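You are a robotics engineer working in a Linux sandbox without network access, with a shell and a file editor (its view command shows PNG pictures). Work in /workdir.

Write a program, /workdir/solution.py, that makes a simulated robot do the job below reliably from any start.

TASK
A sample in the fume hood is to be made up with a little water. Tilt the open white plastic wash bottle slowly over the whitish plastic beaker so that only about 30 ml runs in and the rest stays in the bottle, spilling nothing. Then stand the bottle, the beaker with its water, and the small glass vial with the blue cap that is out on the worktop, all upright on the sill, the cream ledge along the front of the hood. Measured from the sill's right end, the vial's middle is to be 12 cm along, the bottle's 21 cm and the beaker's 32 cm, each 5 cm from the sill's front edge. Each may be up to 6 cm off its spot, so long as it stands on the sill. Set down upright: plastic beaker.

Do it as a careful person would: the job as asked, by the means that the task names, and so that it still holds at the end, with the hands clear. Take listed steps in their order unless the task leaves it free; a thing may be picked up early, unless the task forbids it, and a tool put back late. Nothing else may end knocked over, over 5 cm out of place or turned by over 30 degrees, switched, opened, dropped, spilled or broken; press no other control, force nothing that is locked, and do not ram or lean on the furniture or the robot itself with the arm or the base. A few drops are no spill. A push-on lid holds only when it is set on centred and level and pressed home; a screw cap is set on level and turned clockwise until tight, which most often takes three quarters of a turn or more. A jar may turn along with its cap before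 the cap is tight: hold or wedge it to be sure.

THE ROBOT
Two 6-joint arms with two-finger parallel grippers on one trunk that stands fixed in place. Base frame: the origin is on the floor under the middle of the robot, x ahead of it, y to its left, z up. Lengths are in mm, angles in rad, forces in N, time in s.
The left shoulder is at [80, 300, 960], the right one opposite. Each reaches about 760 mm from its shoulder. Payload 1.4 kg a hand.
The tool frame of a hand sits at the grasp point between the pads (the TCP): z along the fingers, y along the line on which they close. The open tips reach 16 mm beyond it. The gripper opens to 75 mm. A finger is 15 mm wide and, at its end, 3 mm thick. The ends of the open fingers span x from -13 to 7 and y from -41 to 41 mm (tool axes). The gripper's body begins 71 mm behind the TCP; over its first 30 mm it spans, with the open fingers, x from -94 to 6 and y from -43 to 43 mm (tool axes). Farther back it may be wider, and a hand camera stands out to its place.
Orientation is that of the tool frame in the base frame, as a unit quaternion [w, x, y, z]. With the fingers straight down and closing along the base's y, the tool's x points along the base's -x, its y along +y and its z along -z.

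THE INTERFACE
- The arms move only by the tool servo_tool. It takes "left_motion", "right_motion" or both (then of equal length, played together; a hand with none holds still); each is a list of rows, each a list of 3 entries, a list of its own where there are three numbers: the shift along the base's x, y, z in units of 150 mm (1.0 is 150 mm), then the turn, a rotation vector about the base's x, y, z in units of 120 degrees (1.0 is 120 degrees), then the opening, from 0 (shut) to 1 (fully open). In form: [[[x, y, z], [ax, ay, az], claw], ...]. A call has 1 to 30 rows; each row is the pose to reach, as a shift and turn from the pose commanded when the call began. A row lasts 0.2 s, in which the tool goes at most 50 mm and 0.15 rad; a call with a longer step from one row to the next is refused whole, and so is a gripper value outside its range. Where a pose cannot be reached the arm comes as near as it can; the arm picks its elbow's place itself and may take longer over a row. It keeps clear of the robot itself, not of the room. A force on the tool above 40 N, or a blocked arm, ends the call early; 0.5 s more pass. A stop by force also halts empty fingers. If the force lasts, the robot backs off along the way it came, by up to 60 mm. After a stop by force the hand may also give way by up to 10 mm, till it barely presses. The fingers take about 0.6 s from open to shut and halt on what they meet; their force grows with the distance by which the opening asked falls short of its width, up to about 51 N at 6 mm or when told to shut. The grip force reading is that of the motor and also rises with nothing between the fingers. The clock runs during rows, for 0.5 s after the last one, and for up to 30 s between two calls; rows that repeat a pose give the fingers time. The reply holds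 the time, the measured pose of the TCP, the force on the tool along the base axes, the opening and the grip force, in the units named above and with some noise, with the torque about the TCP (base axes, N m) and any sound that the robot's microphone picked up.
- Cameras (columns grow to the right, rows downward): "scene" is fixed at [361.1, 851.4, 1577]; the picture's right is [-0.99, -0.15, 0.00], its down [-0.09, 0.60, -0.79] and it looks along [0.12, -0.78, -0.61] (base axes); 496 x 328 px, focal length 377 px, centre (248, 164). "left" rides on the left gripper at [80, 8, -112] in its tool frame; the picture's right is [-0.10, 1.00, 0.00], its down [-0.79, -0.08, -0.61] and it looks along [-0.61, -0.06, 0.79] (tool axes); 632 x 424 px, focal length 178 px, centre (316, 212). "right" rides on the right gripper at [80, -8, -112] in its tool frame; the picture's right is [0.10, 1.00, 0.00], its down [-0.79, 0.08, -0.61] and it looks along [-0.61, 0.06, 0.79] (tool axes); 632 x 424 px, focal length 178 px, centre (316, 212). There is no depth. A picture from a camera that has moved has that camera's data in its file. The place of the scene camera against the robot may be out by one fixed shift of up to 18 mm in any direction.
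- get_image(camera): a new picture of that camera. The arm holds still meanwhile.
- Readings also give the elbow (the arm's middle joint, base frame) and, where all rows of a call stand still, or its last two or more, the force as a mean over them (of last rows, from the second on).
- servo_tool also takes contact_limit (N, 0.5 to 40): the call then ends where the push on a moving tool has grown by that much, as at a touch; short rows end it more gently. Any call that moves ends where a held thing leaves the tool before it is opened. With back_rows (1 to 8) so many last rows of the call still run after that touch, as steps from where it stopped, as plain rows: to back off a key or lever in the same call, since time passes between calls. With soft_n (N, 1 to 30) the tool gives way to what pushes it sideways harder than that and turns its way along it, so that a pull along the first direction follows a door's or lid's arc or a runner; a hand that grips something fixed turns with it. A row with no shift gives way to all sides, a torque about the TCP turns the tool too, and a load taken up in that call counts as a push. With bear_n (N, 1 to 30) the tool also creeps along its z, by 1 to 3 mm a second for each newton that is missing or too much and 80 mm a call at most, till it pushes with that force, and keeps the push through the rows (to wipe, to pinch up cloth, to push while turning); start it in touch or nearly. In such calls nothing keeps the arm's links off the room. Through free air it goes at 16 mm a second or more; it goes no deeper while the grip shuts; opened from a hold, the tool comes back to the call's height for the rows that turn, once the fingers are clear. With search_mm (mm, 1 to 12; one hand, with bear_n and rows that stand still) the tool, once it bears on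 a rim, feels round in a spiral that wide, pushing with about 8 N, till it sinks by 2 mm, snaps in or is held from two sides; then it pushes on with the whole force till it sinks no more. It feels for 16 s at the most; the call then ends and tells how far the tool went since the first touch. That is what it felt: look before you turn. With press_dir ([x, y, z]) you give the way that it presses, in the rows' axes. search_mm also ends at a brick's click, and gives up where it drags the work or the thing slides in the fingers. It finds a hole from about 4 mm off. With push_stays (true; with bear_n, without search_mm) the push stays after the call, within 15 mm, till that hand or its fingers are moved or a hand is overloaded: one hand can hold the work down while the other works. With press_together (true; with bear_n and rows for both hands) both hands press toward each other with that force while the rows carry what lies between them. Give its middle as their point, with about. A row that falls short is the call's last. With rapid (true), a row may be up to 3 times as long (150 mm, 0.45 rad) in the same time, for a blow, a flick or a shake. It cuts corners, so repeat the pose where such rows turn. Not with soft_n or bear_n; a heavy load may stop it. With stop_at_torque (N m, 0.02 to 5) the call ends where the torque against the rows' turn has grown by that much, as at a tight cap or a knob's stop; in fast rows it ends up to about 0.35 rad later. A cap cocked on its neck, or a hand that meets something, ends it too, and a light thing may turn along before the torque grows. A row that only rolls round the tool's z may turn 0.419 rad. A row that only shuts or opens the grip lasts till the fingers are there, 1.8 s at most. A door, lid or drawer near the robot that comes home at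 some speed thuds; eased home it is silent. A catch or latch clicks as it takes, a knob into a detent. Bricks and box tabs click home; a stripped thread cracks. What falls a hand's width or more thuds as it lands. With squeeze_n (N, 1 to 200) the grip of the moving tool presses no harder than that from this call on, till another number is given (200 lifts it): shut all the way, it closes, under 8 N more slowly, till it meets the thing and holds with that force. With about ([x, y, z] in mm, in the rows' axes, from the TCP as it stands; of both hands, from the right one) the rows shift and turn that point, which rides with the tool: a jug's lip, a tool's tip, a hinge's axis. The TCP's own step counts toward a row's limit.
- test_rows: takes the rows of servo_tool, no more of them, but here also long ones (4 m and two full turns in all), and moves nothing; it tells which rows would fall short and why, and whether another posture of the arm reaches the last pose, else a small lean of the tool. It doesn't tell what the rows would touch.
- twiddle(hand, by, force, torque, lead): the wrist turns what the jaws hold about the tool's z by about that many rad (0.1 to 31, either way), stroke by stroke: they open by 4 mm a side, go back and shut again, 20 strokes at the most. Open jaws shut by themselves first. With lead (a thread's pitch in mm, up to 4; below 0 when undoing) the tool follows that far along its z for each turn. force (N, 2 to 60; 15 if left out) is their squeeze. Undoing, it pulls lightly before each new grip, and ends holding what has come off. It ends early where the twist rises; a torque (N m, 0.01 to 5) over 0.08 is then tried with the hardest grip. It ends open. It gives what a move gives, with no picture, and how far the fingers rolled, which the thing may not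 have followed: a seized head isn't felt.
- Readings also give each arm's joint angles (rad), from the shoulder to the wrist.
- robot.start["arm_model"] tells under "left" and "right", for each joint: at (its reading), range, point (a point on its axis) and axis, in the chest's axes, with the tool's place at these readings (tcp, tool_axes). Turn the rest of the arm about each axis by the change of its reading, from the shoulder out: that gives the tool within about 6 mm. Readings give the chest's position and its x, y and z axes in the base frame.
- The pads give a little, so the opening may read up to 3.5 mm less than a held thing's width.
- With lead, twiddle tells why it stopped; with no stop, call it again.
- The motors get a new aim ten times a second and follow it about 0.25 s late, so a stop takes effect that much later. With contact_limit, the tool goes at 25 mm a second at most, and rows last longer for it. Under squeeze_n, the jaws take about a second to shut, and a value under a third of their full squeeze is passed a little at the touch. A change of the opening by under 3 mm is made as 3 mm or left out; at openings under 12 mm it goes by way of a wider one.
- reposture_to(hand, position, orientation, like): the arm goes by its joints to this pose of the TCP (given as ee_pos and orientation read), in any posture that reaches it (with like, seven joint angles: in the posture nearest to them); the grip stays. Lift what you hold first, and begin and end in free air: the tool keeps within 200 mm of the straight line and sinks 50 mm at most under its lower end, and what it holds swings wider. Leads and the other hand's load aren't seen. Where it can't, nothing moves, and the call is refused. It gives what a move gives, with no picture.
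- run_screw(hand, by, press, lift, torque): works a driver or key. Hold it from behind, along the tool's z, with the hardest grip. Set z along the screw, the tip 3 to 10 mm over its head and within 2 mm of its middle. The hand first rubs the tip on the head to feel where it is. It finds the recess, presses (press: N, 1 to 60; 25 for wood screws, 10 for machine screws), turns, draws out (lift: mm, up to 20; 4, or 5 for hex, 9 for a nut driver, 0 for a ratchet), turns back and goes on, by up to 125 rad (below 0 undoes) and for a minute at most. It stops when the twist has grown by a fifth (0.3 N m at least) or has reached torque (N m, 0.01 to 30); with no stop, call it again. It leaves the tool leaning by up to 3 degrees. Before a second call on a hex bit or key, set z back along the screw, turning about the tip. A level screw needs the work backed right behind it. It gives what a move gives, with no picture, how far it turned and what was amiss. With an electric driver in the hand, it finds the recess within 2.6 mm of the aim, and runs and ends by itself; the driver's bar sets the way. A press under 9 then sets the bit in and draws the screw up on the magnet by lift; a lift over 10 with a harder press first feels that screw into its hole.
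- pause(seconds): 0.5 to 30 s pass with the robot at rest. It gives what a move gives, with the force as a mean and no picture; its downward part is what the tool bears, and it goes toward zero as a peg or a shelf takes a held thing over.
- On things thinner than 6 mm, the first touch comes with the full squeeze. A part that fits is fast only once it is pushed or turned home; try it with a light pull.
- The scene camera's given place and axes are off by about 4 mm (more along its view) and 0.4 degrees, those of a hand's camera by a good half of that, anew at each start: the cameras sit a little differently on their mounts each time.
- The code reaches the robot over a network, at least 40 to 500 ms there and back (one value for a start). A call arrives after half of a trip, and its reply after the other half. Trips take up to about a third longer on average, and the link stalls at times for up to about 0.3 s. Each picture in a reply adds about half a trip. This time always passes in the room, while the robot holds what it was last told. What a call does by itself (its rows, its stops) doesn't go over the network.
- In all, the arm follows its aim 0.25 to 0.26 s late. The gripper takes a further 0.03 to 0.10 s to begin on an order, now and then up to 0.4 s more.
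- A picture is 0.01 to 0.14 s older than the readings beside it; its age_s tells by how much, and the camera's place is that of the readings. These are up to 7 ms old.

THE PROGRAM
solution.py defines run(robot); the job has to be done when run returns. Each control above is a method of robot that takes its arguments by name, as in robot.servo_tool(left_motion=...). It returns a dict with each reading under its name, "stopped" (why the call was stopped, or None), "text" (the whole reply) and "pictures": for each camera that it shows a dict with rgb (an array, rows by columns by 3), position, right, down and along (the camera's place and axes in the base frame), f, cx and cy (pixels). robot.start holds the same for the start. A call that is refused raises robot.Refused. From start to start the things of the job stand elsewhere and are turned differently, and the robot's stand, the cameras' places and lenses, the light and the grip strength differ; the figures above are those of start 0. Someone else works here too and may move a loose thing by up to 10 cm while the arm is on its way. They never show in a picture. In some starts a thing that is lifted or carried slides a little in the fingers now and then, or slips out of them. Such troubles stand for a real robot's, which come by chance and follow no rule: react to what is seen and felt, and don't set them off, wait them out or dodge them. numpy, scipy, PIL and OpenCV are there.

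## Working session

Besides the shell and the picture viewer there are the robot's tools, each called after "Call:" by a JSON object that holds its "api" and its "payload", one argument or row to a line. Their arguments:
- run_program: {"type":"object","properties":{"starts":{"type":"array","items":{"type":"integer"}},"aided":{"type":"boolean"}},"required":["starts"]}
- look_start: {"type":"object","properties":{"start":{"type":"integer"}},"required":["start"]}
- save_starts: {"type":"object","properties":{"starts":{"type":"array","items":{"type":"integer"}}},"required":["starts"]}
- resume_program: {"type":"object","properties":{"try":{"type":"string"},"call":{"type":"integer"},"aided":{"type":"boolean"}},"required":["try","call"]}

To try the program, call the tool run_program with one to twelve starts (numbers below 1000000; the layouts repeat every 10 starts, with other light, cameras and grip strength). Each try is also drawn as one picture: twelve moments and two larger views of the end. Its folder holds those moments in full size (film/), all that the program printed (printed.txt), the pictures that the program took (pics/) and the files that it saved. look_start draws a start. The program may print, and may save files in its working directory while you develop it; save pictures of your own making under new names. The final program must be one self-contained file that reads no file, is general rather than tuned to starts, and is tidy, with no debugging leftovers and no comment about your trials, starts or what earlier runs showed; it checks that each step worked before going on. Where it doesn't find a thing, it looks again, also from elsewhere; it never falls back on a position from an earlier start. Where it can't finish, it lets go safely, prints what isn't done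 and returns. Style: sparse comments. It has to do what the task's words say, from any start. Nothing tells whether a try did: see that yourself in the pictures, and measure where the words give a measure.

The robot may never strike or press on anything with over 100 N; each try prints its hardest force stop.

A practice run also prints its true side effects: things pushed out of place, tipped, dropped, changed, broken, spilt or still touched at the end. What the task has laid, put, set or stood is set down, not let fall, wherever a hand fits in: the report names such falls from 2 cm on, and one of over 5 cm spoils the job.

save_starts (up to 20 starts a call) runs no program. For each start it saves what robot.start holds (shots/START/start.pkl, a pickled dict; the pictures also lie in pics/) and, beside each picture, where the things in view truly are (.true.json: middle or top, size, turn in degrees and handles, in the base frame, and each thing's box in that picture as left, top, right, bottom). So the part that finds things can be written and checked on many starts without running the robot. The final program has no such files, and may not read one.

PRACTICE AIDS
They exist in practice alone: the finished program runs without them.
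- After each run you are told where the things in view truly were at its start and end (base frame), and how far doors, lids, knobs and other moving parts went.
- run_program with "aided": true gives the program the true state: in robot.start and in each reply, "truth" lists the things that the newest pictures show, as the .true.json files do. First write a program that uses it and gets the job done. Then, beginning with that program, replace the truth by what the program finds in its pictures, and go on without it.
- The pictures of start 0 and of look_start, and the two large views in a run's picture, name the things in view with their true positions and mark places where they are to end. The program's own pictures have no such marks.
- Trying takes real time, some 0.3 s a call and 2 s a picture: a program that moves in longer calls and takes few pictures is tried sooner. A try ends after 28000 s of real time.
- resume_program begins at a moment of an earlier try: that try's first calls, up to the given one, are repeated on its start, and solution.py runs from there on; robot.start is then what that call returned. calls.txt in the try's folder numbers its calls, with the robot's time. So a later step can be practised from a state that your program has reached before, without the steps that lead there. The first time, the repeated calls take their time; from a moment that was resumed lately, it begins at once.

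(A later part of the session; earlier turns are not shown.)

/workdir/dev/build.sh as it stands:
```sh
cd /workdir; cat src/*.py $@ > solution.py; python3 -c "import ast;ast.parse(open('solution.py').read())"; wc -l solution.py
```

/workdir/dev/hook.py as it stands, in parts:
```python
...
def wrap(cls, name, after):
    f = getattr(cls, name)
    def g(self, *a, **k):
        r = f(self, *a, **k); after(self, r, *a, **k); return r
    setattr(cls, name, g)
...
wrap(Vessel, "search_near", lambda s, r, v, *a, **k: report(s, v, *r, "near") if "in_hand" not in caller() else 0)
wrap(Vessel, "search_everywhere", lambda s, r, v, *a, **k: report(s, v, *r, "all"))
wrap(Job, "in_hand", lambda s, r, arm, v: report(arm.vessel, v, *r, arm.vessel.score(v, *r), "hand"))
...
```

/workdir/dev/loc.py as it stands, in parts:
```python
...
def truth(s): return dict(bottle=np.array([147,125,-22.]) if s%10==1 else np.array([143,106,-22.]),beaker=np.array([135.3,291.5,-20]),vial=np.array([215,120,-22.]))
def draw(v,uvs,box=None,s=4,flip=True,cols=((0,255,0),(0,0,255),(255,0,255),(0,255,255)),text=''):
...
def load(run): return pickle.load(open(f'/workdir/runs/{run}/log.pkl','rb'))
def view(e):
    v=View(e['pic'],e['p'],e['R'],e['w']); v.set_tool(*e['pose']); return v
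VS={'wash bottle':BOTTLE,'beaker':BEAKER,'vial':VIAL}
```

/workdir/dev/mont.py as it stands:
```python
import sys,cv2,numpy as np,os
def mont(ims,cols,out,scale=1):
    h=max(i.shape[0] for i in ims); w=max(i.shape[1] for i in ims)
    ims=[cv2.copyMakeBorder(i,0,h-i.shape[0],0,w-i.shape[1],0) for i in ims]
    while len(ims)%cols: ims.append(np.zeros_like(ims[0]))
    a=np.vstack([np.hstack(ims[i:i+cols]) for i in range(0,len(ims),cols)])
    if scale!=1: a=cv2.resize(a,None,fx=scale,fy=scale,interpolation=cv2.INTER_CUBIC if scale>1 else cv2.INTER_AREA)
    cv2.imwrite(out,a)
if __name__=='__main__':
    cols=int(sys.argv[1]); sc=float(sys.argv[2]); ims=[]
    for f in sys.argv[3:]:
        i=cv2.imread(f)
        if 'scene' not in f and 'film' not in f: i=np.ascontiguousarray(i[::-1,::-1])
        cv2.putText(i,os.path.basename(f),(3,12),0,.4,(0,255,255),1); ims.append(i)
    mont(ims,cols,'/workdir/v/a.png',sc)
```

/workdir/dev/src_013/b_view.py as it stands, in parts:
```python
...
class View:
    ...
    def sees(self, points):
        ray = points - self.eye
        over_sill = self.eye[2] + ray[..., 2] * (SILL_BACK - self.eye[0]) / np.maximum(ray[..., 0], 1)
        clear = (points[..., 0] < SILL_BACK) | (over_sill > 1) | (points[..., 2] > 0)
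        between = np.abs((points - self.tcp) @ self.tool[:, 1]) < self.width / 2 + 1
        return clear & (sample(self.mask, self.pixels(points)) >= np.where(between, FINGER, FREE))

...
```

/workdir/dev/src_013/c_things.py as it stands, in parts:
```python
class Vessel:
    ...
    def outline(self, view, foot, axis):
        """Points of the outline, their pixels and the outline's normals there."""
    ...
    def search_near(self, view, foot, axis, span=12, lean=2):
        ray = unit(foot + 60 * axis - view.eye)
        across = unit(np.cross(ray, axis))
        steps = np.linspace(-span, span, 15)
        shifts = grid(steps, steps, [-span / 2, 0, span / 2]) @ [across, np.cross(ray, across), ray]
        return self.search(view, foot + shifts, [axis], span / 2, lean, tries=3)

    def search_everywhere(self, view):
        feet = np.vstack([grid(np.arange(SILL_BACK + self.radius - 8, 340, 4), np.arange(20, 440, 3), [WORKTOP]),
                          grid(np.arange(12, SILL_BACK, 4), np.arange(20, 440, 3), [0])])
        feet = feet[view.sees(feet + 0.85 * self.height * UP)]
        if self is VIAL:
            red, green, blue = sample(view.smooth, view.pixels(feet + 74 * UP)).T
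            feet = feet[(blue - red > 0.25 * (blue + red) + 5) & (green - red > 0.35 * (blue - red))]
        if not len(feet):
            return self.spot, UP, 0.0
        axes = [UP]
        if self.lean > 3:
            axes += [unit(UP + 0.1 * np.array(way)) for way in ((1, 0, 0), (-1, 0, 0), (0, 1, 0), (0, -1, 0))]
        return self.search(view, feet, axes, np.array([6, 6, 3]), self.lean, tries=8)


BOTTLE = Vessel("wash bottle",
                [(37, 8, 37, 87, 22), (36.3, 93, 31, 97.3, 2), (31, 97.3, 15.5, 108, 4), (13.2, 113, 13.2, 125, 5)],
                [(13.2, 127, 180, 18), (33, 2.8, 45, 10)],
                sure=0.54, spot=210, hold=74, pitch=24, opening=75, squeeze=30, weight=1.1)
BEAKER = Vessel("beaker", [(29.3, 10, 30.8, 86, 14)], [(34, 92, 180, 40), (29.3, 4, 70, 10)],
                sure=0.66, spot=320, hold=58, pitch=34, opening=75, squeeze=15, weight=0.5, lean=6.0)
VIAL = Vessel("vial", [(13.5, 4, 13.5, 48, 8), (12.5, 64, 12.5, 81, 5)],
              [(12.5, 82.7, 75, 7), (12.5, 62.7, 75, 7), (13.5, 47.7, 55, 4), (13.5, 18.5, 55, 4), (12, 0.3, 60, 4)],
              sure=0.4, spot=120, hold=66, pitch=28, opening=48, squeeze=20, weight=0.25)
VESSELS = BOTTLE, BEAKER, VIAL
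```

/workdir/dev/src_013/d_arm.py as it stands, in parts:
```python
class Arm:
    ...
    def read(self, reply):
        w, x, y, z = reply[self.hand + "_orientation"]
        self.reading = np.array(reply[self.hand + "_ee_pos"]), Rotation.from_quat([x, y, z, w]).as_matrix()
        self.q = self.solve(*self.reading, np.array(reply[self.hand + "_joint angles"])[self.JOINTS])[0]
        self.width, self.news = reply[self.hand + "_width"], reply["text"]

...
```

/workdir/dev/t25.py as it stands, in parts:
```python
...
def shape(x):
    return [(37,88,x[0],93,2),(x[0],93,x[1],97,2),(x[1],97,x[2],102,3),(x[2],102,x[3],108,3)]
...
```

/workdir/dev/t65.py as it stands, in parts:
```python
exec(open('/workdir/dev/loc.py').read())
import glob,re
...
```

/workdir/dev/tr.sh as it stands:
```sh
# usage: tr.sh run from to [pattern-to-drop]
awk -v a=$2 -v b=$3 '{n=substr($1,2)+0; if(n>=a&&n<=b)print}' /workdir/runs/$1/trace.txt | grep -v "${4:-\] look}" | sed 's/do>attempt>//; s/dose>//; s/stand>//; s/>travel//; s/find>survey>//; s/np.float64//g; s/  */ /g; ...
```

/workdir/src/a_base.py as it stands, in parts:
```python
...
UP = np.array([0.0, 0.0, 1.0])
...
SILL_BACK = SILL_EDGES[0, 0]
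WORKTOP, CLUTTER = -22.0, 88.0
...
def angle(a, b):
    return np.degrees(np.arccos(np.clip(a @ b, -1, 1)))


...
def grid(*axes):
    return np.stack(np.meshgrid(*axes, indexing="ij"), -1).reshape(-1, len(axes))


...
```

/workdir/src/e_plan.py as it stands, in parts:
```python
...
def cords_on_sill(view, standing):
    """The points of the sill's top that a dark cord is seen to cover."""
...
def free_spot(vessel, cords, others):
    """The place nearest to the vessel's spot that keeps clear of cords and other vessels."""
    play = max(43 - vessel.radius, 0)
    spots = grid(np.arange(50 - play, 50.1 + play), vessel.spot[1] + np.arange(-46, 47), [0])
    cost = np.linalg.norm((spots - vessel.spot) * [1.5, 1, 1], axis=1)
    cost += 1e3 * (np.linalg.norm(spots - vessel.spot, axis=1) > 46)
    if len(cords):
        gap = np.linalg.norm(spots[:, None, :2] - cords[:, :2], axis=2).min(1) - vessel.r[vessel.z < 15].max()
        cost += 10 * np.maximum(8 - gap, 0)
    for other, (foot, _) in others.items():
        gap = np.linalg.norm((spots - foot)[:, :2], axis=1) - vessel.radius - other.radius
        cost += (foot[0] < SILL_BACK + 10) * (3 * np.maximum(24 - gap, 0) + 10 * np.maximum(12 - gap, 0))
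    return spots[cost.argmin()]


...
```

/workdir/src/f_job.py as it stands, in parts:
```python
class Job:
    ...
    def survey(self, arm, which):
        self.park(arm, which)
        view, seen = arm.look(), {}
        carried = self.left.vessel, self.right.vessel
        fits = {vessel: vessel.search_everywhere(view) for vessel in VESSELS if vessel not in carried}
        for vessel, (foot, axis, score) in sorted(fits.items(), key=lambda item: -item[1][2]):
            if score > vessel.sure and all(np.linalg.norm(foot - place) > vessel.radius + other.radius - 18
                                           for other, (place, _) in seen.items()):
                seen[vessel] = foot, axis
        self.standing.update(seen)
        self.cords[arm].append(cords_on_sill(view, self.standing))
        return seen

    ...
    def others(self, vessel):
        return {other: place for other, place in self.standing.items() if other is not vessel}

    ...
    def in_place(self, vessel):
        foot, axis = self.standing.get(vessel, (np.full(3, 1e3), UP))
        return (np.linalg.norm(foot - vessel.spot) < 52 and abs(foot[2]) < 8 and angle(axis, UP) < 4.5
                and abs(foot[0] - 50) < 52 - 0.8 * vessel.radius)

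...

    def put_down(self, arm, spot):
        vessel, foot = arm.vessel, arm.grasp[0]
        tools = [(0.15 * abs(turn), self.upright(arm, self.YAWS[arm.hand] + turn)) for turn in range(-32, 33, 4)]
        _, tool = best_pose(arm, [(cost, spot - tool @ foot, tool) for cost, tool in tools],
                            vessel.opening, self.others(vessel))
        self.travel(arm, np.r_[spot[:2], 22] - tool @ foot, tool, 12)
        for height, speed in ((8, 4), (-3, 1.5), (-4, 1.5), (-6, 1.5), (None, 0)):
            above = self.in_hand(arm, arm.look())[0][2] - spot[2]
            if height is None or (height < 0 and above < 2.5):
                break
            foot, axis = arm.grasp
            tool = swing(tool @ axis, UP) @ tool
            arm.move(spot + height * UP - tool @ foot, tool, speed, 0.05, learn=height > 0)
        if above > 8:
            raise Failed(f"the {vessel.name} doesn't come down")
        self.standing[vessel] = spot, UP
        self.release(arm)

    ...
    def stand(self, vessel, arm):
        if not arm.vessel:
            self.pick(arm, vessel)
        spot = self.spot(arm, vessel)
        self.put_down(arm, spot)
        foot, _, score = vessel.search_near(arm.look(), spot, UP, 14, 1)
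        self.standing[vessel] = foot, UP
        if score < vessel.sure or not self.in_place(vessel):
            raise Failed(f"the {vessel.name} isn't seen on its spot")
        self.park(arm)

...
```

```bash
cd /workdir; cat dev/loc.py; cat dev/crop.py | head -30; for s in 100 101 102 103 104 105 106 107 108 109; do echo "$s: $(grep -A1 -E '\] look [0-9]+ (left|right)  n' runs/013_start$s/trace.txt | grep near | sed -E 's/.*near (wash )?([a-z]+) .*tilt ([0-9.]+) score ([0-9.]+).*/\2 \4/' | tr '\n' ' ')"; done
```

```text
import sys,pickle,glob; sys.path.insert(0,'/workdir/dev')
exec(''.join(open(f).read() for f in sorted(glob.glob('/workdir/src/[a-e]_*.py'))))
from mont import mont
np.set_printoptions(precision=1,suppress=True,linewidth=170)
OFF={0:(0,0),1:(0,0),2:(-100,50),3:(-100,0),4:(-50,0),5:(-100,50),6:(-100,0),7:(-50,0),8:(-100,0),9:(-50,0)}
def origin(s): return np.array([505+OFF[s%10][0],-260+OFF[s%10][1],918.])
def truth(s): return dict(bottle=np.array([147,125,-22.]) if s%10==1 else np.array([143,106,-22.]),beaker=np.array([135.3,291.5,-20]),vial=np.array([215,120,-22.]))
def draw(v,uvs,box=None,s=4,flip=True,cols=((0,255,0),(0,0,255),(255,0,255),(0,255,255)),text=''):
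    al=np.vstack(uvs)
    if box is None: box=np.r_[np.maximum(al.min(0)-8,0),np.minimum(al.max(0)+8,v.rgb.shape[1::-1])]
    x0,y0,x1,y1=box
    M=np.array([[s,0,-s*x0],[0,s,-s*y0]],float)
    im=cv2.warpAffine(np.ascontiguousarray(v.rgb[...,::-1]),M,(int((x1-x0)*s),int((y1-y0)*s)),flags=cv2.INTER_CUBIC)
    for j,u in enumerate(uvs):
        for p in u: cv2.circle(im,(int(round((p[0]-x0)*s)),int(round((p[1]-y0)*s))),1,cols[j%len(cols)],-1)
    im=np.ascontiguousarray(im[::-1,::-1]) if flip else im
    cv2.putText(im,text,(3,12),0,.42,(0,255,255),1); return im
class Fake:
    def __init__(s,st): s.start=pickle.load(open(f'/workdir/shots/{st%20}/start.pkl','rb'))
    def get_image(s,camera): return {'pictures':{camera:s.pic}}
def replay(arm,e):
    arm.robot.pic=e['pic']
    if 'state' in e: arm.read(e['state'])
    else: arm.reading=(e['p'],e['R']); arm.q=e['q']; arm.width=e['w']
    return arm.picture()
def load(run): return pickle.load(open(f'/workdir/runs/{run}/log.pkl','rb'))
def view(e):
    v=View(e['pic'],e['p'],e['R'],e['w']); v.set_tool(*e['pose']); return v
VS={'wash bottle':BOTTLE,'beaker':BEAKER,'vial':VIAL}
import sys,pickle,cv2,numpy as np
sys.path.insert(0,'/workdir/dev')
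from mont import mont
# usage: crop.py cols scale x0,y0,x1,y1 (in flipped image) log:idx...
ims=[];cache={}
x0,y0,x1,y1=map(int,sys.argv[3].split(','));s=float(sys.argv[2])
for a in sys.argv[4:]:
    f,i=a.split(':'); 
    if f not in cache: cache[f]=pickle.load(open('/workdir/runs/%s/log.pkl'%f,'rb'))
    e=cache[f][int(i)]; im=np.ascontiguousarray(np.asarray(e['pic']['rgb'])[...,::-1])
    if e['cam']!='scene': im=np.ascontiguousarray(im[::-1,::-1])
    im=cv2.resize(im[y0:y1,x0:x1],None,fx=s,fy=s,interpolation=cv2.INTER_CUBIC)
    cv2.putText(im,'%s %s'%(a,e['tag']),(3,12),0,.45,(0,255,255),1); ims.append(im)
mont(ims,int(sys.argv[1]),'/workdir/v/a.png')
100: bottle 0.70 beaker 0.75 vial 0.66 
101: bottle 0.76 beaker 0.80 vial 0.74 
102: bottle 0.76 beaker 0.82 vial 0.74 
103: bottle 0.84 beaker 0.59 vial 0.70 
104: bottle 0.70 beaker 0.80 vial 0.71 
105: bottle 0.73 beaker 0.68 vial 0.75 
106: bottle 0.71 beaker 0.77 vial 0.66 
107: bottle 0.69 beaker 0.83 vial 0.66 
108: bottle 0.84 beaker 0.78 vial 0.70 
109: bottle 0.80 beaker 0.80 vial 0.65 
```

```bash
cd /workdir; cat > dev/t66.py <<'E'
exec(open('/workdir/dev/loc.py').read())
ims=[]
for s in (101,103,104,106,109):
    L=load(f'013_start{s}')
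    st={}
    im=np.full((200,500,3),255,np.uint8); k=0
    cols=[(255,0,0),(0,160,0),(0,0,255),(200,0,200),(0,180,180),(0,0,0),(120,120,120),(255,150,0),(0,100,255)]
    for i,e in enumerate(L):
        for n,f,a,sc in e['fits']:
            if sc>VS[n].sure and 'in_hand' not in e['tag']: st[VS[n]]=(f,a)
        if e['cam']=='left' and e['w']>74 and ('survey' in e['tag'] or 'sight' in e['tag'] or e['tag'].endswith('pick')):
            c=cords_on_sill(view(e),st)
            print(s,i,e['tag'],len(c),e['pose'][0])
            for p in c: cv2.circle(im,(int((440-p[1])*2),int((95-p[0])*2)),max(4-k//2,1),cols[k%9],-1)
            k+=1
        if e['cam']=='left' and 'put_down' in e['tag']: break
    for y in (250,300,350,400): cv2.line(im,((440-y)*2,0),((440-y)*2,199),(200,200,200),1); cv2.putText(im,str(y),((440-y)*2,196),0,.4,(0,0,0),1)
    cv2.putText(im,str(s),(3,12),0,.5,(0,0,0),1); ims.append(im)
mont(ims,2,'/workdir/v/a.png')
E
python3 dev/t66.py | awk '{printf "%s | ", $0} END{print ""}' | cut -c1-2500
```

```text
101 12 tip>survey 77 [-71.2 486.7 151.6] | 101 26 pick>survey 128 [-58.1 489.5 151.9] | 101 27 pick 287 [ 54.  327.5  91.3] | 101 28 pick 217 [ 77.7 317.2  71.3] | 101 29 pick 181 [ 97.1 315.7  59.9] | 101 30 pick 67 [131.  314.   39.1] | 103 12 tip>survey 268 [-65.8 484.8 150.6] | 103 22 tip>survey 267 [-65.9 484.6 150.3] | 103 36 pick>survey 267 [-59.3 491.2 150. ] | 103 37 pick 331 [ 55.2 315.7  87.7] | 103 38 pick 301 [ 76.4 305.4  74.8] | 103 39 pick 243 [ 96.2 302.7  65. ] | 103 40 pick 102 [131.9 298.   41.6] | 104 14 tip>survey 219 [-70.  479.9 155.4] | 104 28 pick>survey 215 [-60.6 488.8 149.3] | 104 29 pick 407 [ 50.7 325.8  89.4] | 104 30 pick 336 [ 76.9 306.5  71.3] | 104 31 pick 293 [ 93.9 300.   63.4] | 104 32 pick 286 [ 94.6 302.7  60. ] |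 104 33 pick 146 [130.1 288.3  42.2] | 106 12 tip>survey 278 [-68.2 482.  149.7] | 106 26 pick>survey 275 [-59.1 490.9 152.1] | 106 27 pick 363 [ 53.3 317.2  87.5] | 106 28 pick 271 [ 77.  303.   72.6] | 106 29 pick 215 [ 94.8 300.5  66.5] | 106 30 pick 226 [ 94.1 303.4  64.5] | 106 31 pick 102 [129.9 299.8  39.8] | 109 12 tip>survey 178 [-70.3 486.4 151.3] | 109 22 tip>survey 196 [-58.6 490.1 150.4] | 109 36 pick>survey 194 [-58.7 490.  150.6] | 109 37 pick 308 [ 52.1 308.7  89.3] | 109 38 pick 189 [ 73.3 286.6  71.4] | 109 39 pick 141 [ 89.7 284.2  61.8] | 109 40 pick 124 [ 93.3 294.4  53.6] | 109 41 pick 63 [127.6 292.7  44. ] | 
```

View /workdir/v/a.png

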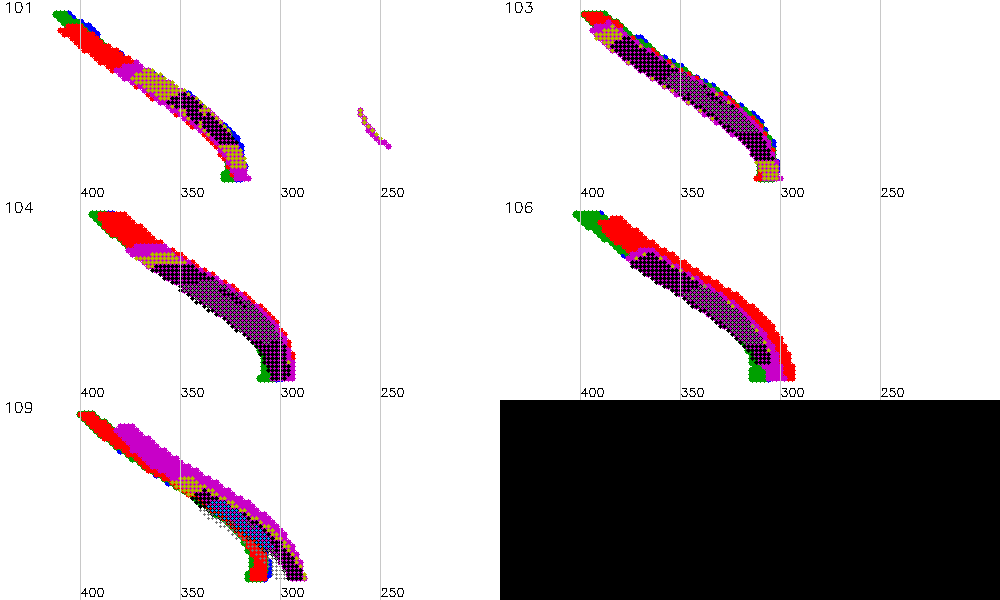

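```bash
cd /workdir; cat > dev/t67.py <<'E'
exec(open('/workdir/dev/loc.py').read())
from multiprocessing import Pool
END={100:((54,201),(58,286),(57,124)),101:((55,204),(57,288),(49,120)),102:((51,198),(63,282),(44,113)),103:((52,203),(64,282),(55,122)),104:((51,201),(64,301),(52,118)),105:((52,196),(60,287),(49,113)),106:((52,198),(64,272),(52,117)),107:((48,201),(62,292),(45,114)),108:((50,202),(64,291),(54,122)),109:((51,192),(63,276),(55,116))}
def job(s):
    L=load(f'013_start{s}'); out=[]; placed=set(); held=set(); T=truth(s)
    home={BOTTLE:(T['bottle'],UP),BEAKER:(T['beaker'],UP),VIAL:(T['vial'],UP)}
    for i,e in enumerate(L):
        if 'put_down' in e['tag']:
            for n,*_ in e['fits']: placed.add(VS[n])
        if 'survey' not in e['tag']: continue
        v=view(e)
        for n,f,a,sc in e['fits']:
            ves=VS[n]; spot=(np.r_[END[s][VESSELS.index(ves)],0.],UP)
            t,em=(spot,home[ves]) if ves in placed else (home[ves],spot)
            r1=ves.search_near(v,*t,12,ves.lean if ves not in placed else 2); r2=ves.search_near(v,*em,12,2)
            out.append((s,i,e['cam'],n,ves in placed,sc,np.linalg.norm(f-t[0]),r1[2],np.linalg.norm(r1[0]-t[0]),r2[2]))
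    return out
R=sum(Pool(2).map(job,range(100,110)),[])
pickle.dump(R,open('/workdir/dev/t67.pkl','wb'))
for n in VS:
  for cam in ('left','right'):
    for pl in (False,True):
        r=np.array([x[5:] for x in R if x[3]==n and x[2]==cam and x[4]==pl])
        if len(r): print('%-11s %-5s %-6s n=%2d all %.2f-%.2f wrong %s | near %.2f-%.2f (off<%.0f) | empty %.2f-%.2f'%(n,cam,'sill' if pl else 'home',len(r),r[:,0].min(),r[:,0].max(),[float('%.2f'%x) for x in r[r[:,1]>25,0] if x>0.3],r[:,2].min(),r[:,2].max(),r[:,3].max(),r[:,4].min(),r[:,4].max()))
E
time OMP_NUM_THREADS=1 python3 dev/t67.py; sh dev/tr.sh 013_start109 100 120 xxxx | cut -c1-150 | head -24
```

```text
wash bottle left  sill   n=13 all 0.40-0.74 wrong [0.47, 0.47, 0.43, 0.44, 0.47, 0.45, 0.4] | near 0.51-0.74 (off<12) | empty -0.15-0.28
wash bottle right home   n=10 all 0.59-0.74 wrong [] | near 0.59-0.74 (off<15) | empty 0.07-0.15
wash bottle right sill   n=23 all 0.63-0.77 wrong [] | near 0.60-0.76 (off<14) | empty 0.15-0.44
beaker      left  home   n=22 all 0.72-0.83 wrong [] | near 0.72-0.83 (off<10) | empty 0.06-0.32
beaker      left  sill   n= 3 all 0.64-0.69 wrong [0.69, 0.68, 0.64] | near 0.70-0.71 (off<7) | empty 0.22-0.30
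beaker      right home   n=10 all 0.81-0.89 wrong [] | near 0.81-0.89 (off<9) | empty 0.25-0.38
beaker      right sill   n=23 all 0.65-0.89 wrong [] | near 0.65-0.89 (off<6) | empty 0.20-0.41
vial        left  home   n=24 all 0.00-0.43 wrong [0.37, 0.38] | near 0.12-0.43 (off<20) | empty 0.09-0.32
vial        left  sill   n= 1 all 0.17-0.17 wrong [] | near 0.16-0.16 (off<12) | empty 0.08-0.08
vial        right home   n=22 all 0.16-0.56 wrong [] | near 0.19-0.56 (off<15) | empty 0.07-0.26
vial        right sill   n=11 all 0.71-0.79 wrong [] | near 0.71-0.79 (off<7) | empty 0.16-0.33
[100 224s] look 34 right put_down n 3 tcp [51.1 193.9 77.8] jump [0.4 0.1 0.4] [0. -0. -0.]
[100 224s] hand bottle [50.4 191.6 0.1] tilt 0.5 score 0.76 tool [4.1 -2.2 0.1] pitch 28.6 roll -0.4
[101 226s] move right put_down>release 3 to [51.1 193.9 77.8] miss [0.5 -0.3 -0.5] [-0.1 -0.1 -0.1] bias [2 3 -1 1 0 0] w 70.7
[102 228s] grip right 75.0 0.0
[103 232s] move right put_down>release 15 to [16.6 184.8 92.7] miss [-0.6 1.3 -4.1] [-0.5 0.4 0.3] bias [2 3 -1 1 0 0] w 75.0
[104 234s] move right put_down>release 8 to [-34.6 171.8 121.1] miss [-0.7 0.9 -1.5] [-0.5 0.4 0.2] bias [0 -1 3 -5 0 1] w 75.0
[105 234s] look 35 right n 4 tcp [-34.6 173. 119.7] jump [0.7 0.3 0.1] [-0. -0. -0.]
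[105 234s] near bottle [51. 193.1 1.4] tilt 1.3 score 0.80 tool [-2.8 -1.9 96.9] pitch 30.2 roll -1.3
[106 237s] move right park 8 to [-5. 130. 172.] miss [0.2 0.3 -0.4] [0.2 0.1 0.3] bias [2 0 2 -4 4 3] w 75.0
[107 237s] look 36 left pick>survey n 4 tcp [-58.7 490. 150.6] jump [0. -0.1 0.1] [-0. -0. -0.]
[107 237s] all bottle [54.3 189.3 -2. ] tilt 0.3 score 0.68 tool [-143.8 -196.3 223.8] pitch 50.0 roll 0.1
[107 237s] all beaker [134.3 286.4 -20.3] tilt 8.9 score 0.79 tool [-128.9 -65.3 257.7] pitch 56.2 roll 6.3
[107 237s] all vial [50. 120. 0.] tilt 0.0 score 0.00 tool [-165.4 -257.2 249.7] pitch 49.7 roll 0.2
[108 245s] move left pick 16 to [46.9 303.1 88.9] miss [2.2 0.5 1.1] [0.1 0.1 -0.3] bias [-1 0 0 0 -1 -1] w 75.0
[109 245s] look 37 left pick n 2 tcp [52.1 308.7 89.3] jump [3. 5.1 -0.7] [0.6 0.3 -0.4]
[109 245s] near beaker [130.4 272.8 -16.7] tilt 9.8 score 0.84 tool [3.8 -18.5 91.5] pitch 35.3 roll 1.4
[110 248s] move left pick 5 to [71.7 287.6 73.8] miss [0.6 0.2 0.8] [0.1 -0. -0.2] bias [0 0 2 0 2 2] w 75.0
[111 248s] look 38 left pick n 1 tcp [73.3 286.6 71.4] jump [1.1 -1.2 -3.2] [0. -0. 0.]
[111 248s] near beaker [130. 273.5 -17.7] tilt 7.5 score 0.73 tool [-0.2 -0.9 62.2] pitch 34.6 roll -2.2
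[112 251s] move left pick 5 to [88. 283.9 62.7] miss [1. 0.4 0.7] [-0.1 0.1 0.6] bias [0 -3 9 -8 2 -3] w 75.0
[113 251s] look 39 left pick n 1 tcp [89.7 284.2 61.8] jump [0.7 -0.1 -1.6] [0. -0. 0.1]
[113 251s] near beaker [135.1 274.1 -21.8] tilt 10.5 score 0.70 tool [2.4 2.5 47.5] pitch 36.7 roll 0.2
[114 253s] move left pick 3 to [90.6 286.5 58. ] miss [-0.4 0.2 -4.5] [0.3 0.2 -0. ] bias [0 -6 4 -3 1 -2] w 75.0
[115 253s] look 40 left pick n 2 tcp [93.3 294.4 53.6] jump [3.2 7.6 0.1] [0.6 0.2 0.1]
real	0m30.305s
user	0m52.300s
sys	0m0.601s
```

```bash
cd /workdir; python3 - <<'E'
def sub(f,a,b):
    s=open(f).read(); assert s.count(a)==1,(f,a,s.count(a)); open(f,'w').write(s.replace(a,b))
sub('src/c_things.py','''    def search_everywhere(self, view):
        feet = np.vstack([grid(np.arange(SILL_BACK + self.radius - 8, 340, 4), np.arange(20, 440, 3), [WORKTOP]),
                          grid(np.arange(12, SILL_BACK, 4), np.arange(20, 440, 3), [0])])
        feet = feet[view.sees(feet + 0.85 * self.height * UP)]
''','''    def clear_of(self, others, feet):
        clear = np.ones(np.shape(feet)[:-1], bool)
        for other, (foot, _) in others.items():
            clear &= np.linalg.norm(feet - foot, axis=-1) > self.radius + other.radius - 18
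        return clear

    def search_ground(self, view, others, last=None):
        """The best fit on the worktop or the sill, away from the others; near the last place if one is given."""
        feet = np.vstack([grid(np.arange(SILL_BACK + self.radius - 8, 340, 4), np.arange(20, 440, 3), [WORKTOP]),
                          grid(np.arange(12, SILL_BACK, 4), np.arange(20, 440, 3), [0])])
        feet = feet[view.sees(feet + 0.85 * self.height * UP) & self.clear_of(others, feet)]
        if last:
            feet = feet[np.linalg.norm(feet - last[0], axis=1) < 25]
''')
sub('src/f_job.py','''        carried = self.left.vessel, self.right.vessel
        fits = {vessel: vessel.search_everywhere(view) for vessel in VESSELS if vessel not in carried}
        for vessel, (foot, axis, score) in sorted(fits.items(), key=lambda item: -item[1][2]):
            if score > vessel.sure and all(np.linalg.norm(foot - place) > vessel.radius + other.radius - 18
                                           for other, (place, _) in seen.items()):
                seen[vessel] = foot, axis
''','''        for sought in (self.standing, dict.fromkeys(VESSELS)):
            fits = {vessel: vessel.search_ground(view, seen, last) for vessel, last in sought.items()
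                    if vessel not in (self.left.vessel, self.right.vessel, *seen)}
            for vessel, (foot, axis, score) in sorted(fits.items(), key=lambda item: -item[1][2]):
                if score > vessel.sure and vessel.clear_of(seen, foot):
                    seen[vessel] = foot, axis
''')
sub('src/f_job.py',"        if score < vessel.sure or not self.in_place(vessel):","        if score < 0.85 * vessel.sure or not self.in_place(vessel):")
sub('src/e_plan.py',"np.arange(-46, 47)","np.arange(-42, 43)")
sub('src/e_plan.py',"axis=1) > 46)","axis=1) > 42)")
sub('src/e_plan.py',"np.maximum(8 - gap, 0)","np.maximum(5 - gap, 0)")
sub('dev/hook.py','wrap(Vessel, "search_everywhere"','wrap(Vessel, "search_ground"')
E
cat > dev/t68.py <<'E'
exec(open('/workdir/dev/loc.py').read())
from multiprocessing import Pool
END={100:((54,201),(58,286),(57,124)),101:((55,204),(57,288),(49,120)),102:((51,198),(63,282),(44,113)),103:((52,203),(64,282),(55,122)),104:((51,201),(64,301),(52,118)),105:((52,196),(60,287),(49,113)),106:((52,198),(64,272),(52,117)),107:((48,201),(62,292),(45,114)),108:((50,202),(64,291),(54,122)),109:((51,192),(63,276),(55,116))}
def survey(view,standing,free):
    seen={}
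    for sought in (standing, dict.fromkeys(VESSELS)):
        fits={v:v.search_ground(view,seen,last) for v,last in sought.items() if v in free and v not in seen}
        for v,(f,a,sc) in sorted(fits.items(),key=lambda i:-i[1][2]):
            if sc>v.sure and v.clear_of(seen,f): seen[v]=f,a
    return seen
def job(s):
    L=load(f'013_start{s}'); out=[]; placed=set(); T=truth(s); rng=np.random.default_rng(s)
    home={BOTTLE:(T['bottle'],UP),BEAKER:(T['beaker'],UP),VIAL:(T['vial'],UP)}
    for i,e in enumerate(L):
        if 'put_down' in e['tag']:
            for n,*_ in e['fits']: placed.add(VS[n])
        if 'survey' not in e['tag']: continue
        v=view(e); free=[VS[f[0]] for f in e['fits']]
        tr={x:((np.r_[END[s][VESSELS.index(x)],0.],UP) if x in placed else home[x]) for x in free}
        for mode in ('known','moved'):
            st={}
            for x,(f,a) in tr.items():
                t=rng.uniform(0,6.28); d=rng.uniform(0,10) if mode=='known' else rng.uniform(20,100)
                st[x]=(f+d*np.array([np.cos(t),np.sin(t),0]),a)
            seen=survey(v,st,free)
            for x in free: out.append((s,i,e['cam'],x.name,x in placed,mode,np.linalg.norm(seen[x][0]-tr[x][0]) if x in seen else -1))
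    return out
R=sum(Pool(2).map(job,range(100,110)),[])
for mode in ('known','moved'):
 for n in VS:
  for cam in ('left','right'):
    for pl in (False,True):
        r=[x for x in R if x[3]==n and x[2]==cam and x[4]==pl and x[5]==mode]; d=np.array([x[6] for x in r])
        if len(r): print('%s %-11s %-5s %-4s n=%2d unseen %d max %.0f'%(mode,n,cam,'sill' if pl else 'home',len(r),(d<0).sum(),d.max()),[(x[0],x[1],round(x[6])) for x in r if x[6]>18])
E
time OMP_NUM_THREADS=1 python3 dev/t68.py
```

```text
known wash bottle left  sill n=13 unseen 3 max 19 [(109, 36, 19)]
known wash bottle right home n=10 unseen 0 max 11 []
known wash bottle right sill n=23 unseen 0 max 11 []
known beaker      left  home n=22 unseen 0 max 14 []
known beaker      left  sill n= 3 unseen 3 max -1 []
known beaker      right home n=10 unseen 0 max 9 []
known beaker      right sill n=23 unseen 2 max 6 []
known vial        left  home n=24 unseen 22 max 13 []
known vial        left  sill n= 1 unseen 1 max -1 []
known vial        right home n=22 unseen 10 max 5 []
known vial        right sill n=11 unseen 0 max 7 []
moved wash bottle left  sill n=13 unseen 8 max 10 []
moved wash bottle right home n=10 unseen 0 max 11 []
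moved wash bottle right sill n=23 unseen 0 max 11 []
moved beaker      left  home n=22 unseen 0 max 12 []
moved beaker      left  sill n= 3 unseen 1 max 69 [(103, 46, 65), (103, 48, 69)]
moved beaker      right home n=10 unseen 0 max 9 []
moved beaker      right sill n=23 unseen 2 max 6 []
moved vial        left  home n=24 unseen 22 max 13 []
moved vial        left  sill n= 1 unseen 1 max -1 []
moved vial        right home n=22 unseen 10 max 8 []
moved vial        right sill n=11 unseen 0 max 12 []
real	2m10.809s
user	4m2.160s
sys	0m8.614s
```

```bash
cd /workdir; python3 - <<'E'
def sub(f,a,b):
    s=open(f).read(); assert s.count(a)==1,(f,a,s.count(a)); open(f,'w').write(s.replace(a,b))
sub('src/f_job.py',"        for sought in (self.standing, dict.fromkeys(VESSELS)):","        for sought, enough in ((self.standing, 0.9), (dict.fromkeys(VESSELS), 1)):")
sub('src/f_job.py',"if score > vessel.sure and vessel.clear_of","if score > enough * vessel.sure and vessel.clear_of")
sub('dev/t68.py',"for sought in (standing, dict.fromkeys(VESSELS)):","for sought,k in ((standing,.9), (dict.fromkeys(VESSELS),1)):")
sub('dev/t68.py',"if sc>v.sure","if sc>k*v.sure")
E
time OMP_NUM_THREADS=1 python3 dev/t68.py
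```

```text
known wash bottle left  sill n=13 unseen 3 max 19 [(109, 36, 19)]
known wash bottle right home n=10 unseen 0 max 11 []
known wash bottle right sill n=23 unseen 0 max 11 []
known beaker      left  home n=22 unseen 0 max 14 []
known beaker      left  sill n= 3 unseen 3 max -1 []
known beaker      right home n=10 unseen 0 max 9 []
known beaker      right sill n=23 unseen 0 max 6 []
known vial        left  home n=24 unseen 20 max 18 []
known vial        left  sill n= 1 unseen 1 max -1 []
known vial        right home n=22 unseen 10 max 5 []
known vial        right sill n=11 unseen 0 max 7 []
moved wash bottle left  sill n=13 unseen 8 max 10 []
moved wash bottle right home n=10 unseen 0 max 11 []
moved wash bottle right sill n=23 unseen 0 max 12 []
moved beaker      left  home n=22 unseen 0 max 12 []
moved beaker      left  sill n= 3 unseen 1 max 69 [(103, 46, 65), (103, 48, 69)]
moved beaker      right home n=10 unseen 0 max 9 []
moved beaker      right sill n=23 unseen 1 max 6 []
moved vial        left  home n=24 unseen 22 max 13 []
moved vial        left  sill n= 1 unseen 1 max -1 []
moved vial        right home n=22 unseen 10 max 8 []
moved vial        right sill n=11 unseen 0 max 12 []
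real	2m13.246s
user	4m12.509s
sys	0m9.416s
```

```bash
cd /workdir; cat > dev/t69.py <<'E'
exec(open('/workdir/dev/loc.py').read())
L=load('013_start103'); ims=[]
for i,e in enumerate(L):
    if e['cam']=='left' and 'survey' in e['tag'] and i>45:
        v=view(e); last=(np.array([62,282.,0]),UP)
        a=BEAKER.search_ground(v,{},last); b=BEAKER.search_near(v,*last,12,2); c=BOTTLE.search_ground(v,{},(np.array([52,203.,0]),UP))
        print(i,'ground',a[0],round(angle(a[1],UP),1),round(a[2],2),'near',b[0],round(angle(b[1],UP),1),round(b[2],2),'bottle',c[0],round(c[2],2), v.sees(np.array([[62,282.,78]])))
        ims.append(draw(v,[BEAKER.outline(v,*b[:2])[1],BEAKER.outline(v,*a[:2])[1],BOTTLE.outline(v,*c[:2])[1]],s=4))
mont(ims,3,'/workdir/v/a.png')
E
python3 dev/t69.py
```

```text
46 ground [ 34.3 311.1   0.1] 13.1 0.27 near [ 63.2 282.9  -0.8] 0.3 0.7 bottle [ 52.8 201.3  -1.8] 0.65 [False]
48 ground [ 43.3 305.4  -2.2] 7.9 0.28 near [ 64.5 281.3  -1.9] 0.4 0.7 bottle [ 59.2 188.8  -3.6] 0.66 [False]
```

View /workdir/v/a.png

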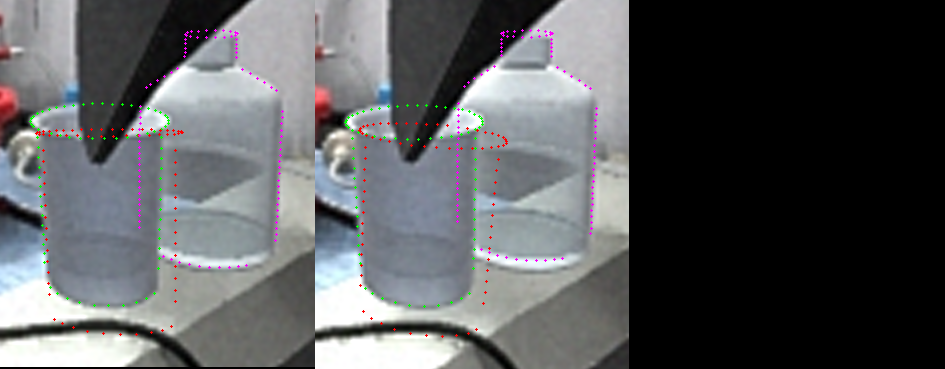

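```bash
cd /workdir; python3 - <<'E'
def sub(f,a,b):
    s=open(f).read(); assert s.count(a)==1,(f,a,s.count(a)); open(f,'w').write(s.replace(a,b))
sub('src/c_things.py',"        feet = feet[view.sees(feet + 0.85 * self.height * UP) & self.clear_of(others, feet)]\n",
"        in_view = view.sees(feet + 0.85 * self.height * UP) | view.sees(feet + 0.4 * self.height * UP)\n        feet = feet[in_view & self.clear_of(others, feet)]\n")
E
time OMP_NUM_THREADS=1 python3 dev/t68.py
```

```text
known wash bottle left  sill n=13 unseen 0 max 22 [(105, 28, 22)]
known wash bottle right home n=10 unseen 0 max 11 []
known wash bottle right sill n=23 unseen 0 max 11 []
known beaker      left  home n=22 unseen 0 max 14 []
known beaker      left  sill n= 3 unseen 0 max 7 []
known beaker      right home n=10 unseen 0 max 9 []
known beaker      right sill n=23 unseen 0 max 6 []
known vial        left  home n=24 unseen 21 max 16 []
known vial        left  sill n= 1 unseen 1 max -1 []
known vial        right home n=22 unseen 10 max 5 []
known vial        right sill n=11 unseen 0 max 7 []
moved wash bottle left  sill n=13 unseen 1 max 39 [(106, 48, 24), (107, 27, 39), (108, 26, 31)]
moved wash bottle right home n=10 unseen 0 max 11 []
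moved wash bottle right sill n=23 unseen 0 max 12 []
moved beaker      left  home n=22 unseen 0 max 12 []
moved beaker      left  sill n= 3 unseen 0 max 69 [(103, 48, 69)]
moved beaker      right home n=10 unseen 0 max 9 []
moved beaker      right sill n=23 unseen 1 max 6 []
moved vial        left  home n=24 unseen 22 max 18 [(104, 14, 18)]
moved vial        left  sill n= 1 unseen 1 max -1 []
moved vial        right home n=22 unseen 10 max 8 []
moved vial        right sill n=11 unseen 0 max 12 []
real	2m26.949s
user	4m27.050s
sys	0m8.397s
```

```bash
cd /workdir; sh dev/build.sh dev/hook.py; cp -r src dev/src_014
```

```text
1049 solution.py
```

Call:
{"api": "run_program", "payload": {
  "starts": [210,311,412,513,614,715,816,917,1018,1119,1221,1322]
}}

```text
start 210: the program ran to its end; ended at 267 s after 135 calls; force stops 0; side effects: none; picture: runs/014_start210/film.png
truly, at the start (base frame, mm): wash bottle middle [648.0, -154.0, 960.0], turned -90.0 degrees; plastic beaker middle [637.0, 36.0, 946.0], turned -90.0 degrees; hood sill top [564.0, 150.0, 918.0], turned -90.0 degrees; sample vial middle [720.0, -140.0, 936.0], turned -90.0 degrees; pink sill note middle [548.0, 371.0, 917.0], turned -90.0 degrees; steel cannula middle [556.0, 425.0, 923.0], turned -83.0 degrees; mantle plug middle [489.0, -343.0, 944.0], turned -90.0 degrees; stirrer knob middle [631.0, 448.0, 919.0], turned to 120.0 degrees (shut 0.0, open 240.0); desiccator tube middle [602.0, -213.0, 848.0]; water feed hose middle [685.0, 186.0, 997.0]; nitrogen knob middle [465.0, -328.0, 1177.0], turned to 0.0 degrees (shut 0.0, open 180.0); blue retort stand middle [728.0, 215.0, 1166.0], turned -90.0 degrees; mantle cord middle [567.0, -18.0, 850.0]; heating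 mantle middle [745.0, 397.0, 976.0], turned -90.0 degrees; three-neck flask middle [745.0, 397.0, 1011.0], turned -90.0 degrees; packing slab middle [353.0, 682.0, 839.0], turned -90.0 degrees
truly, at the end (base frame, mm): wash bottle middle [555.0, -61.0, 981.0], turned -82.0 degrees; plastic beaker middle [565.0, 30.0, 965.0], turned -118.0 degrees; hood sill top [564.0, 150.0, 918.0], turned -90.0 degrees; sample vial middle [560.0, -139.0, 958.0], turned -90.0 degrees; blue cap middle [560.0, -139.0, 991.0], turned -90.0 degrees; nitrogen knob middle [465.0, -328.0, 1177.0], turned to 0.0 degrees (shut 0.0, open 180.0); mantle socket switch middle [491.0, -310.0, 959.0], turned to 12.9 degrees (shut -8.0, open 8.0); pink sill note middle [548.0, 371.0, 917.0], turned -90.0 degrees; steel cannula middle [556.0, 425.0, 923.0], turned -83.0 degrees; mantle plug middle [489.0, -343.0, 944.0], turned -90.0 degrees; water feed hose middle [685.0, 186.0, 997.0]; mantle cord middle [567.0, -18.0, 850.0]; desiccator tube middle [602.0, -213.0, 848.0]; blue retort stand middle [728.0, 215.0, 1166.0], turned -90.0 degrees; stirrer knob middle [631.0, 448.0, 919.0], turned to 120.0 degrees (shut 0.0, open 240.0); red marker middle [697.0, -45.0, 903.0], turned -92.0 degrees
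truly, parts that move: stirrer knob turns from 0 (shut) to 240 (open) degrees: 120 at the start, 120 to 120 on the way, 120 at the end; nitrogen knob turns from 0 (shut) to 180 (open) degrees: 0 at the start, 0 to 0 on the way, 0 at the end; mantle socket switch turns from -8 (shut) to 8 (open) degrees: 3.3 at the start, -11.2 to 12.9 on the way, 12.9 at the end; desiccator stopcock turns from 0 (shut) to 90 (open) degrees: 0 at the start, 0 to 0 on the way, 0 at the end; side clamp screw turns from 0 (shut) to 180 (open) degrees: 0 at the start, 0 to 0 on the way, 0 at the end; mantle plus key slides from 0 (shut) to 2 (open) mm: -0 at the start, -0 to -0 on the way, -0 at the end; side clamp slides from -143 (shut) to 352 (open) mm: -0 at the start, -0 to -0 on the way, -0 at the end; mantle minus key slides from 0 (shut) to 2 (open) mm: -0 at the start, -0 to -0 on the way, -0 at the end
v 68.4 (6, 2.5) t 102.3 v 39.3 (4, 24.1) Done, with about 29 ml in the beaker.

start 311: the program ran to its end; ended at 256 s after 129 calls; force stops 0; side effects: none; picture: runs/014_start311/film.png
truly, at the start (base frame, mm): wash bottle middle [652.0, -135.0, 960.0], turned 86.0 degrees; plastic beaker middle [637.0, 36.0, 946.0], turned -90.0 degrees; hood sill top [564.0, 150.0, 918.0], turned -90.0 degrees; sample vial middle [720.0, -140.0, 936.0], turned -90.0 degrees; pink sill note middle [548.0, 371.0, 917.0], turned -90.0 degrees; steel cannula middle [556.0, 425.0, 923.0], turned -83.0 degrees; mantle plug middle [489.0, -343.0, 944.0], turned -90.0 degrees; stirrer knob middle [631.0, 448.0, 919.0], turned to 120.0 degrees (shut 0.0, open 240.0); desiccator tube middle [602.0, -213.0, 848.0]; water feed hose middle [685.0, 186.0, 997.0];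 nitrogen knob middle [465.0, -328.0, 1177.0], turned to 0.0 degrees (shut 0.0, open 180.0); blue retort stand middle [728.0, 215.0, 1166.0], turned -90.0 degrees; mantle cord middle [567.0, -18.0, 850.0]; heating mantle middle [745.0, 397.0, 976.0], turned -90.0 degrees; three-neck flask middle [745.0, 397.0, 1011.0], turned -90.0 degrees; packing slab middle [353.0, 682.0, 839.0], turned -90.0 degrees
truly, at the end (base frame, mm): wash bottle middle [557.0, -49.0, 981.0], turned 91.0 degrees; plastic beaker middle [564.0, 35.0, 965.0], turned -139.0 degrees; hood sill top [564.0, 150.0, 918.0], turned -90.0 degrees; sample vial middle [555.0, -140.0, 958.0], turned -89.0 degrees; blue cap middle [555.0, -140.0, 991.0], turned -89.0 degrees; nitrogen knob middle [465.0, -328.0, 1177.0], turned to 0.0 degrees (shut 0.0, open 180.0); mantle socket switch middle [491.0, -310.0, 959.0], turned to -7.8 degrees (shut -8.0, open 8.0); pink sill note middle [548.0, 371.0, 917.0], turned -90.0 degrees; steel cannula middle [556.0, 425.0, 923.0], turned -83.0 degrees; water feed hose middle [686.0, 189.0, 997.0]; mantle plug middle [489.0, -343.0, 944.0], turned -90.0 degrees; mantle cord middle [567.0, -18.0, 850.0]; desiccator tube middle [602.0, -213.0, 848.0]; blue retort stand middle [728.0, 215.0, 1166.0], turned -90.0 degrees; stirrer knob middle [631.0, 448.0, 919.0], turned to 120.0 degrees (shut 0.0, open 240.0); rubber septum middle [746.0, 362.0, 1066.0], turned -90.0 degrees
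truly, parts that move: stirrer knob turns from 0 (shut) to 240 (open) degrees: 120 at the start, 120 to 120 on the way, 120 at the end; nitrogen knob turns from 0 (shut) to 180 (open) degrees: 0 at the start, 0 to 0 on the way, 0 at the end; hood light switch turns from -8 (shut) to 8 (open) degrees: 8 at the start, 8 to 8 on the way, 8 at the end; mantle socket switch turns from -8 (shut) to 8 (open) degrees: 1.2 at the start, -12.3 to 12.4 on the way, -7.8 at the end; desiccator stopcock turns from 0 (shut) to 90 (open) degrees: 0 at the start, 0 to 0 on the way, 0 at the end; side clamp screw turns from 0 (shut) to 180 (open) degrees: 0 at the start, 0 to 0 on the way, 0 at the end; mantle plus key slides from 0 (shut) to 2 (open) mm: -0 at the start, -0 to -0 on the way, -0 at the end; mantle minus key slides from 0 (shut) to 2 (open) mm: -0 at the start, -0 to -0 on the way, -0 at the end
v 73.5 (4, 3.4) t 101.2 v 45.1 (4, 8.5) Done, with about 28 ml in the beaker.

start 412: the program ran to its end; ended at 282 s after 130 calls; force stops 0; side effects: none; picture: runs/014_start412/film.png
truly, at the start (base frame, mm): wash bottle middle [548.0, -104.0, 960.0], turned -90.0 degrees; plastic beaker middle [537.0, 86.0, 946.0], turned -90.0 degrees; hood sill top [464.0, 200.0, 918.0], turned -90.0 degrees; sample vial middle [620.0, -90.0, 936.0], turned -90.0 degrees; pink sill note middle [448.0, 421.0, 917.0], turned -90.0 degrees; steel cannula middle [456.0, 475.0, 923.0], turned -83.0 degrees; mantle plug middle [389.0, -293.0, 944.0], turned -90.0 degrees; mantle socket switch middle [391.0, -260.0, 959.0], turned to -3.3 degrees (shut -8.0, open 8.0); nitrogen knob middle [365.0, -278.0, 1177.0], turned to 0.0 degrees (shut 0.0, open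 180.0); water feed hose middle [585.0, 236.0, 997.0]; stirrer knob middle [531.0, 498.0, 919.0], turned to 120.0 degrees (shut 0.0, open 240.0); blue retort stand middle [628.0, 265.0, 1166.0], turned -90.0 degrees; rubber septum middle [646.0, 412.0, 1066.0], turned -90.0 degrees; mantle cord middle [467.0, 32.0, 850.0]; large joint clip middle [637.0, 447.0, 1069.0], turned -90.0 degrees; foil collar middle [645.0, 447.0, 1045.0], turned -90.0 degrees
truly, at the end (base frame, mm): wash bottle middle [457.0, -10.0, 981.0], turned -84.0 degrees; plastic beaker middle [467.0, 78.0, 965.0], turned -114.0 degrees; hood sill top [464.0, 200.0, 918.0], turned -90.0 degrees; sample vial middle [454.0, -94.0, 958.0], turned -78.0 degrees; blue cap middle [454.0, -94.0, 991.0], turned -78.0 degrees; nitrogen knob middle [365.0, -278.0, 1177.0], turned to 0.0 degrees (shut 0.0, open 180.0); mantle socket switch middle [391.0, -260.0, 959.0], turned to 1.4 degrees (shut -8.0, open 8.0); pink sill note middle [448.0, 421.0, 917.0], turned -90.0 degrees; steel cannula middle [456.0, 475.0, 923.0], turned -83.0 degrees; mantle plug middle [389.0, -293.0, 944.0], turned -90.0 degrees; water feed hose middle [585.0, 236.0, 997.0]; mantle cord middle [467.0, 32.0, 850.0]; desiccator tube middle [502.0, -163.0, 848.0]; blue retort stand middle [628.0, 265.0, 1166.0], turned -90.0 degrees; stirrer knob middle [531.0, 498.0, 919.0], turned to 120.0 degrees (shut 0.0, open 240.0); red marker middle [597.0, 5.0, 903.0], turned -92.0 degrees
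truly, parts that move: mantle socket switch turns from -8 (shut) to 8 (open) degrees: -3.3 at the start, -9.5 to 6.6 on the way, 1.4 at the end; nitrogen knob turns from 0 (shut) to 180 (open) degrees: 0 at the start, 0 to 0 on the way, 0 at the end; stirrer knob turns from 0 (shut) to 240 (open) degrees: 120 at the start, 120 to 120 on the way, 120 at the end; hood light switch turns from -8 (shut) to 8 (open) degrees: 8 at the start, 8 to 8 on the way, 8 at the end; hood fan switch turns from -8 (shut) to 8 (open) degrees: 8 at the start, 8 to 8 on the way, 8 at the end; desiccator stopcock turns from 0 (shut) to 90 (open) degrees: 0 at the start, 0 to 0 on the way, 0 at the end; side clamp screw turns from 0 (shut) to 180 (open) degrees: 0 at the start, 0 to 0 on the way, 0 at the end; mantle plus key slides from 0 (shut) to 2 (open) mm: -0 at the start, -0 to -0 on the way, -0 at the end
v 68.4 (4, 3.1) t 102.7 v 36.3 (4, 31.4) Done, with about 32 ml in the beaker.

start 513: the program ran to its end; ended at 359 s after 147 calls; force stops 0; side effects: none; picture: runs/014_start513/film.png
truly, at the start (base frame, mm): wash bottle middle [548.0, -154.0, 960.0], turned -90.0 degrees; plastic beaker middle [537.0, 36.0, 946.0], turned -90.0 degrees; hood sill top [464.0, 150.0, 918.0], turned -90.0 degrees; sample vial middle [620.0, -140.0, 936.0], turned -90.0 degrees; pink sill note middle [448.0, 371.0, 917.0], turned -90.0 degrees; steel cannula middle [456.0, 425.0, 923.0], turned -83.0 degrees; nitrogen knob middle [365.0, -328.0, 1177.0], turned to 0.0 degrees (shut 0.0, open 180.0); water feed hose middle [585.0, 186.0, 997.0]; large joint clip middle [637.0, 397.0, 1069.0], turned -90.0 degrees; blue retort stand middle [628.0, 215.0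, 1166.0], turned -90.0 degrees; foil collar middle [645.0, 397.0, 1045.0], turned -90.0 degrees; three-neck flask middle [645.0, 397.0, 1011.0], turned -90.0 degrees; small joint clip middle [639.0, 432.0, 1064.0], turned -90.0 degrees; heating mantle middle [645.0, 397.0, 976.0], turned -90.0 degrees; rubber vacuum hose middle [571.0, 501.0, 1183.0]; temperature probe middle [649.0, 442.0, 1099.0], turned -90.0 degrees
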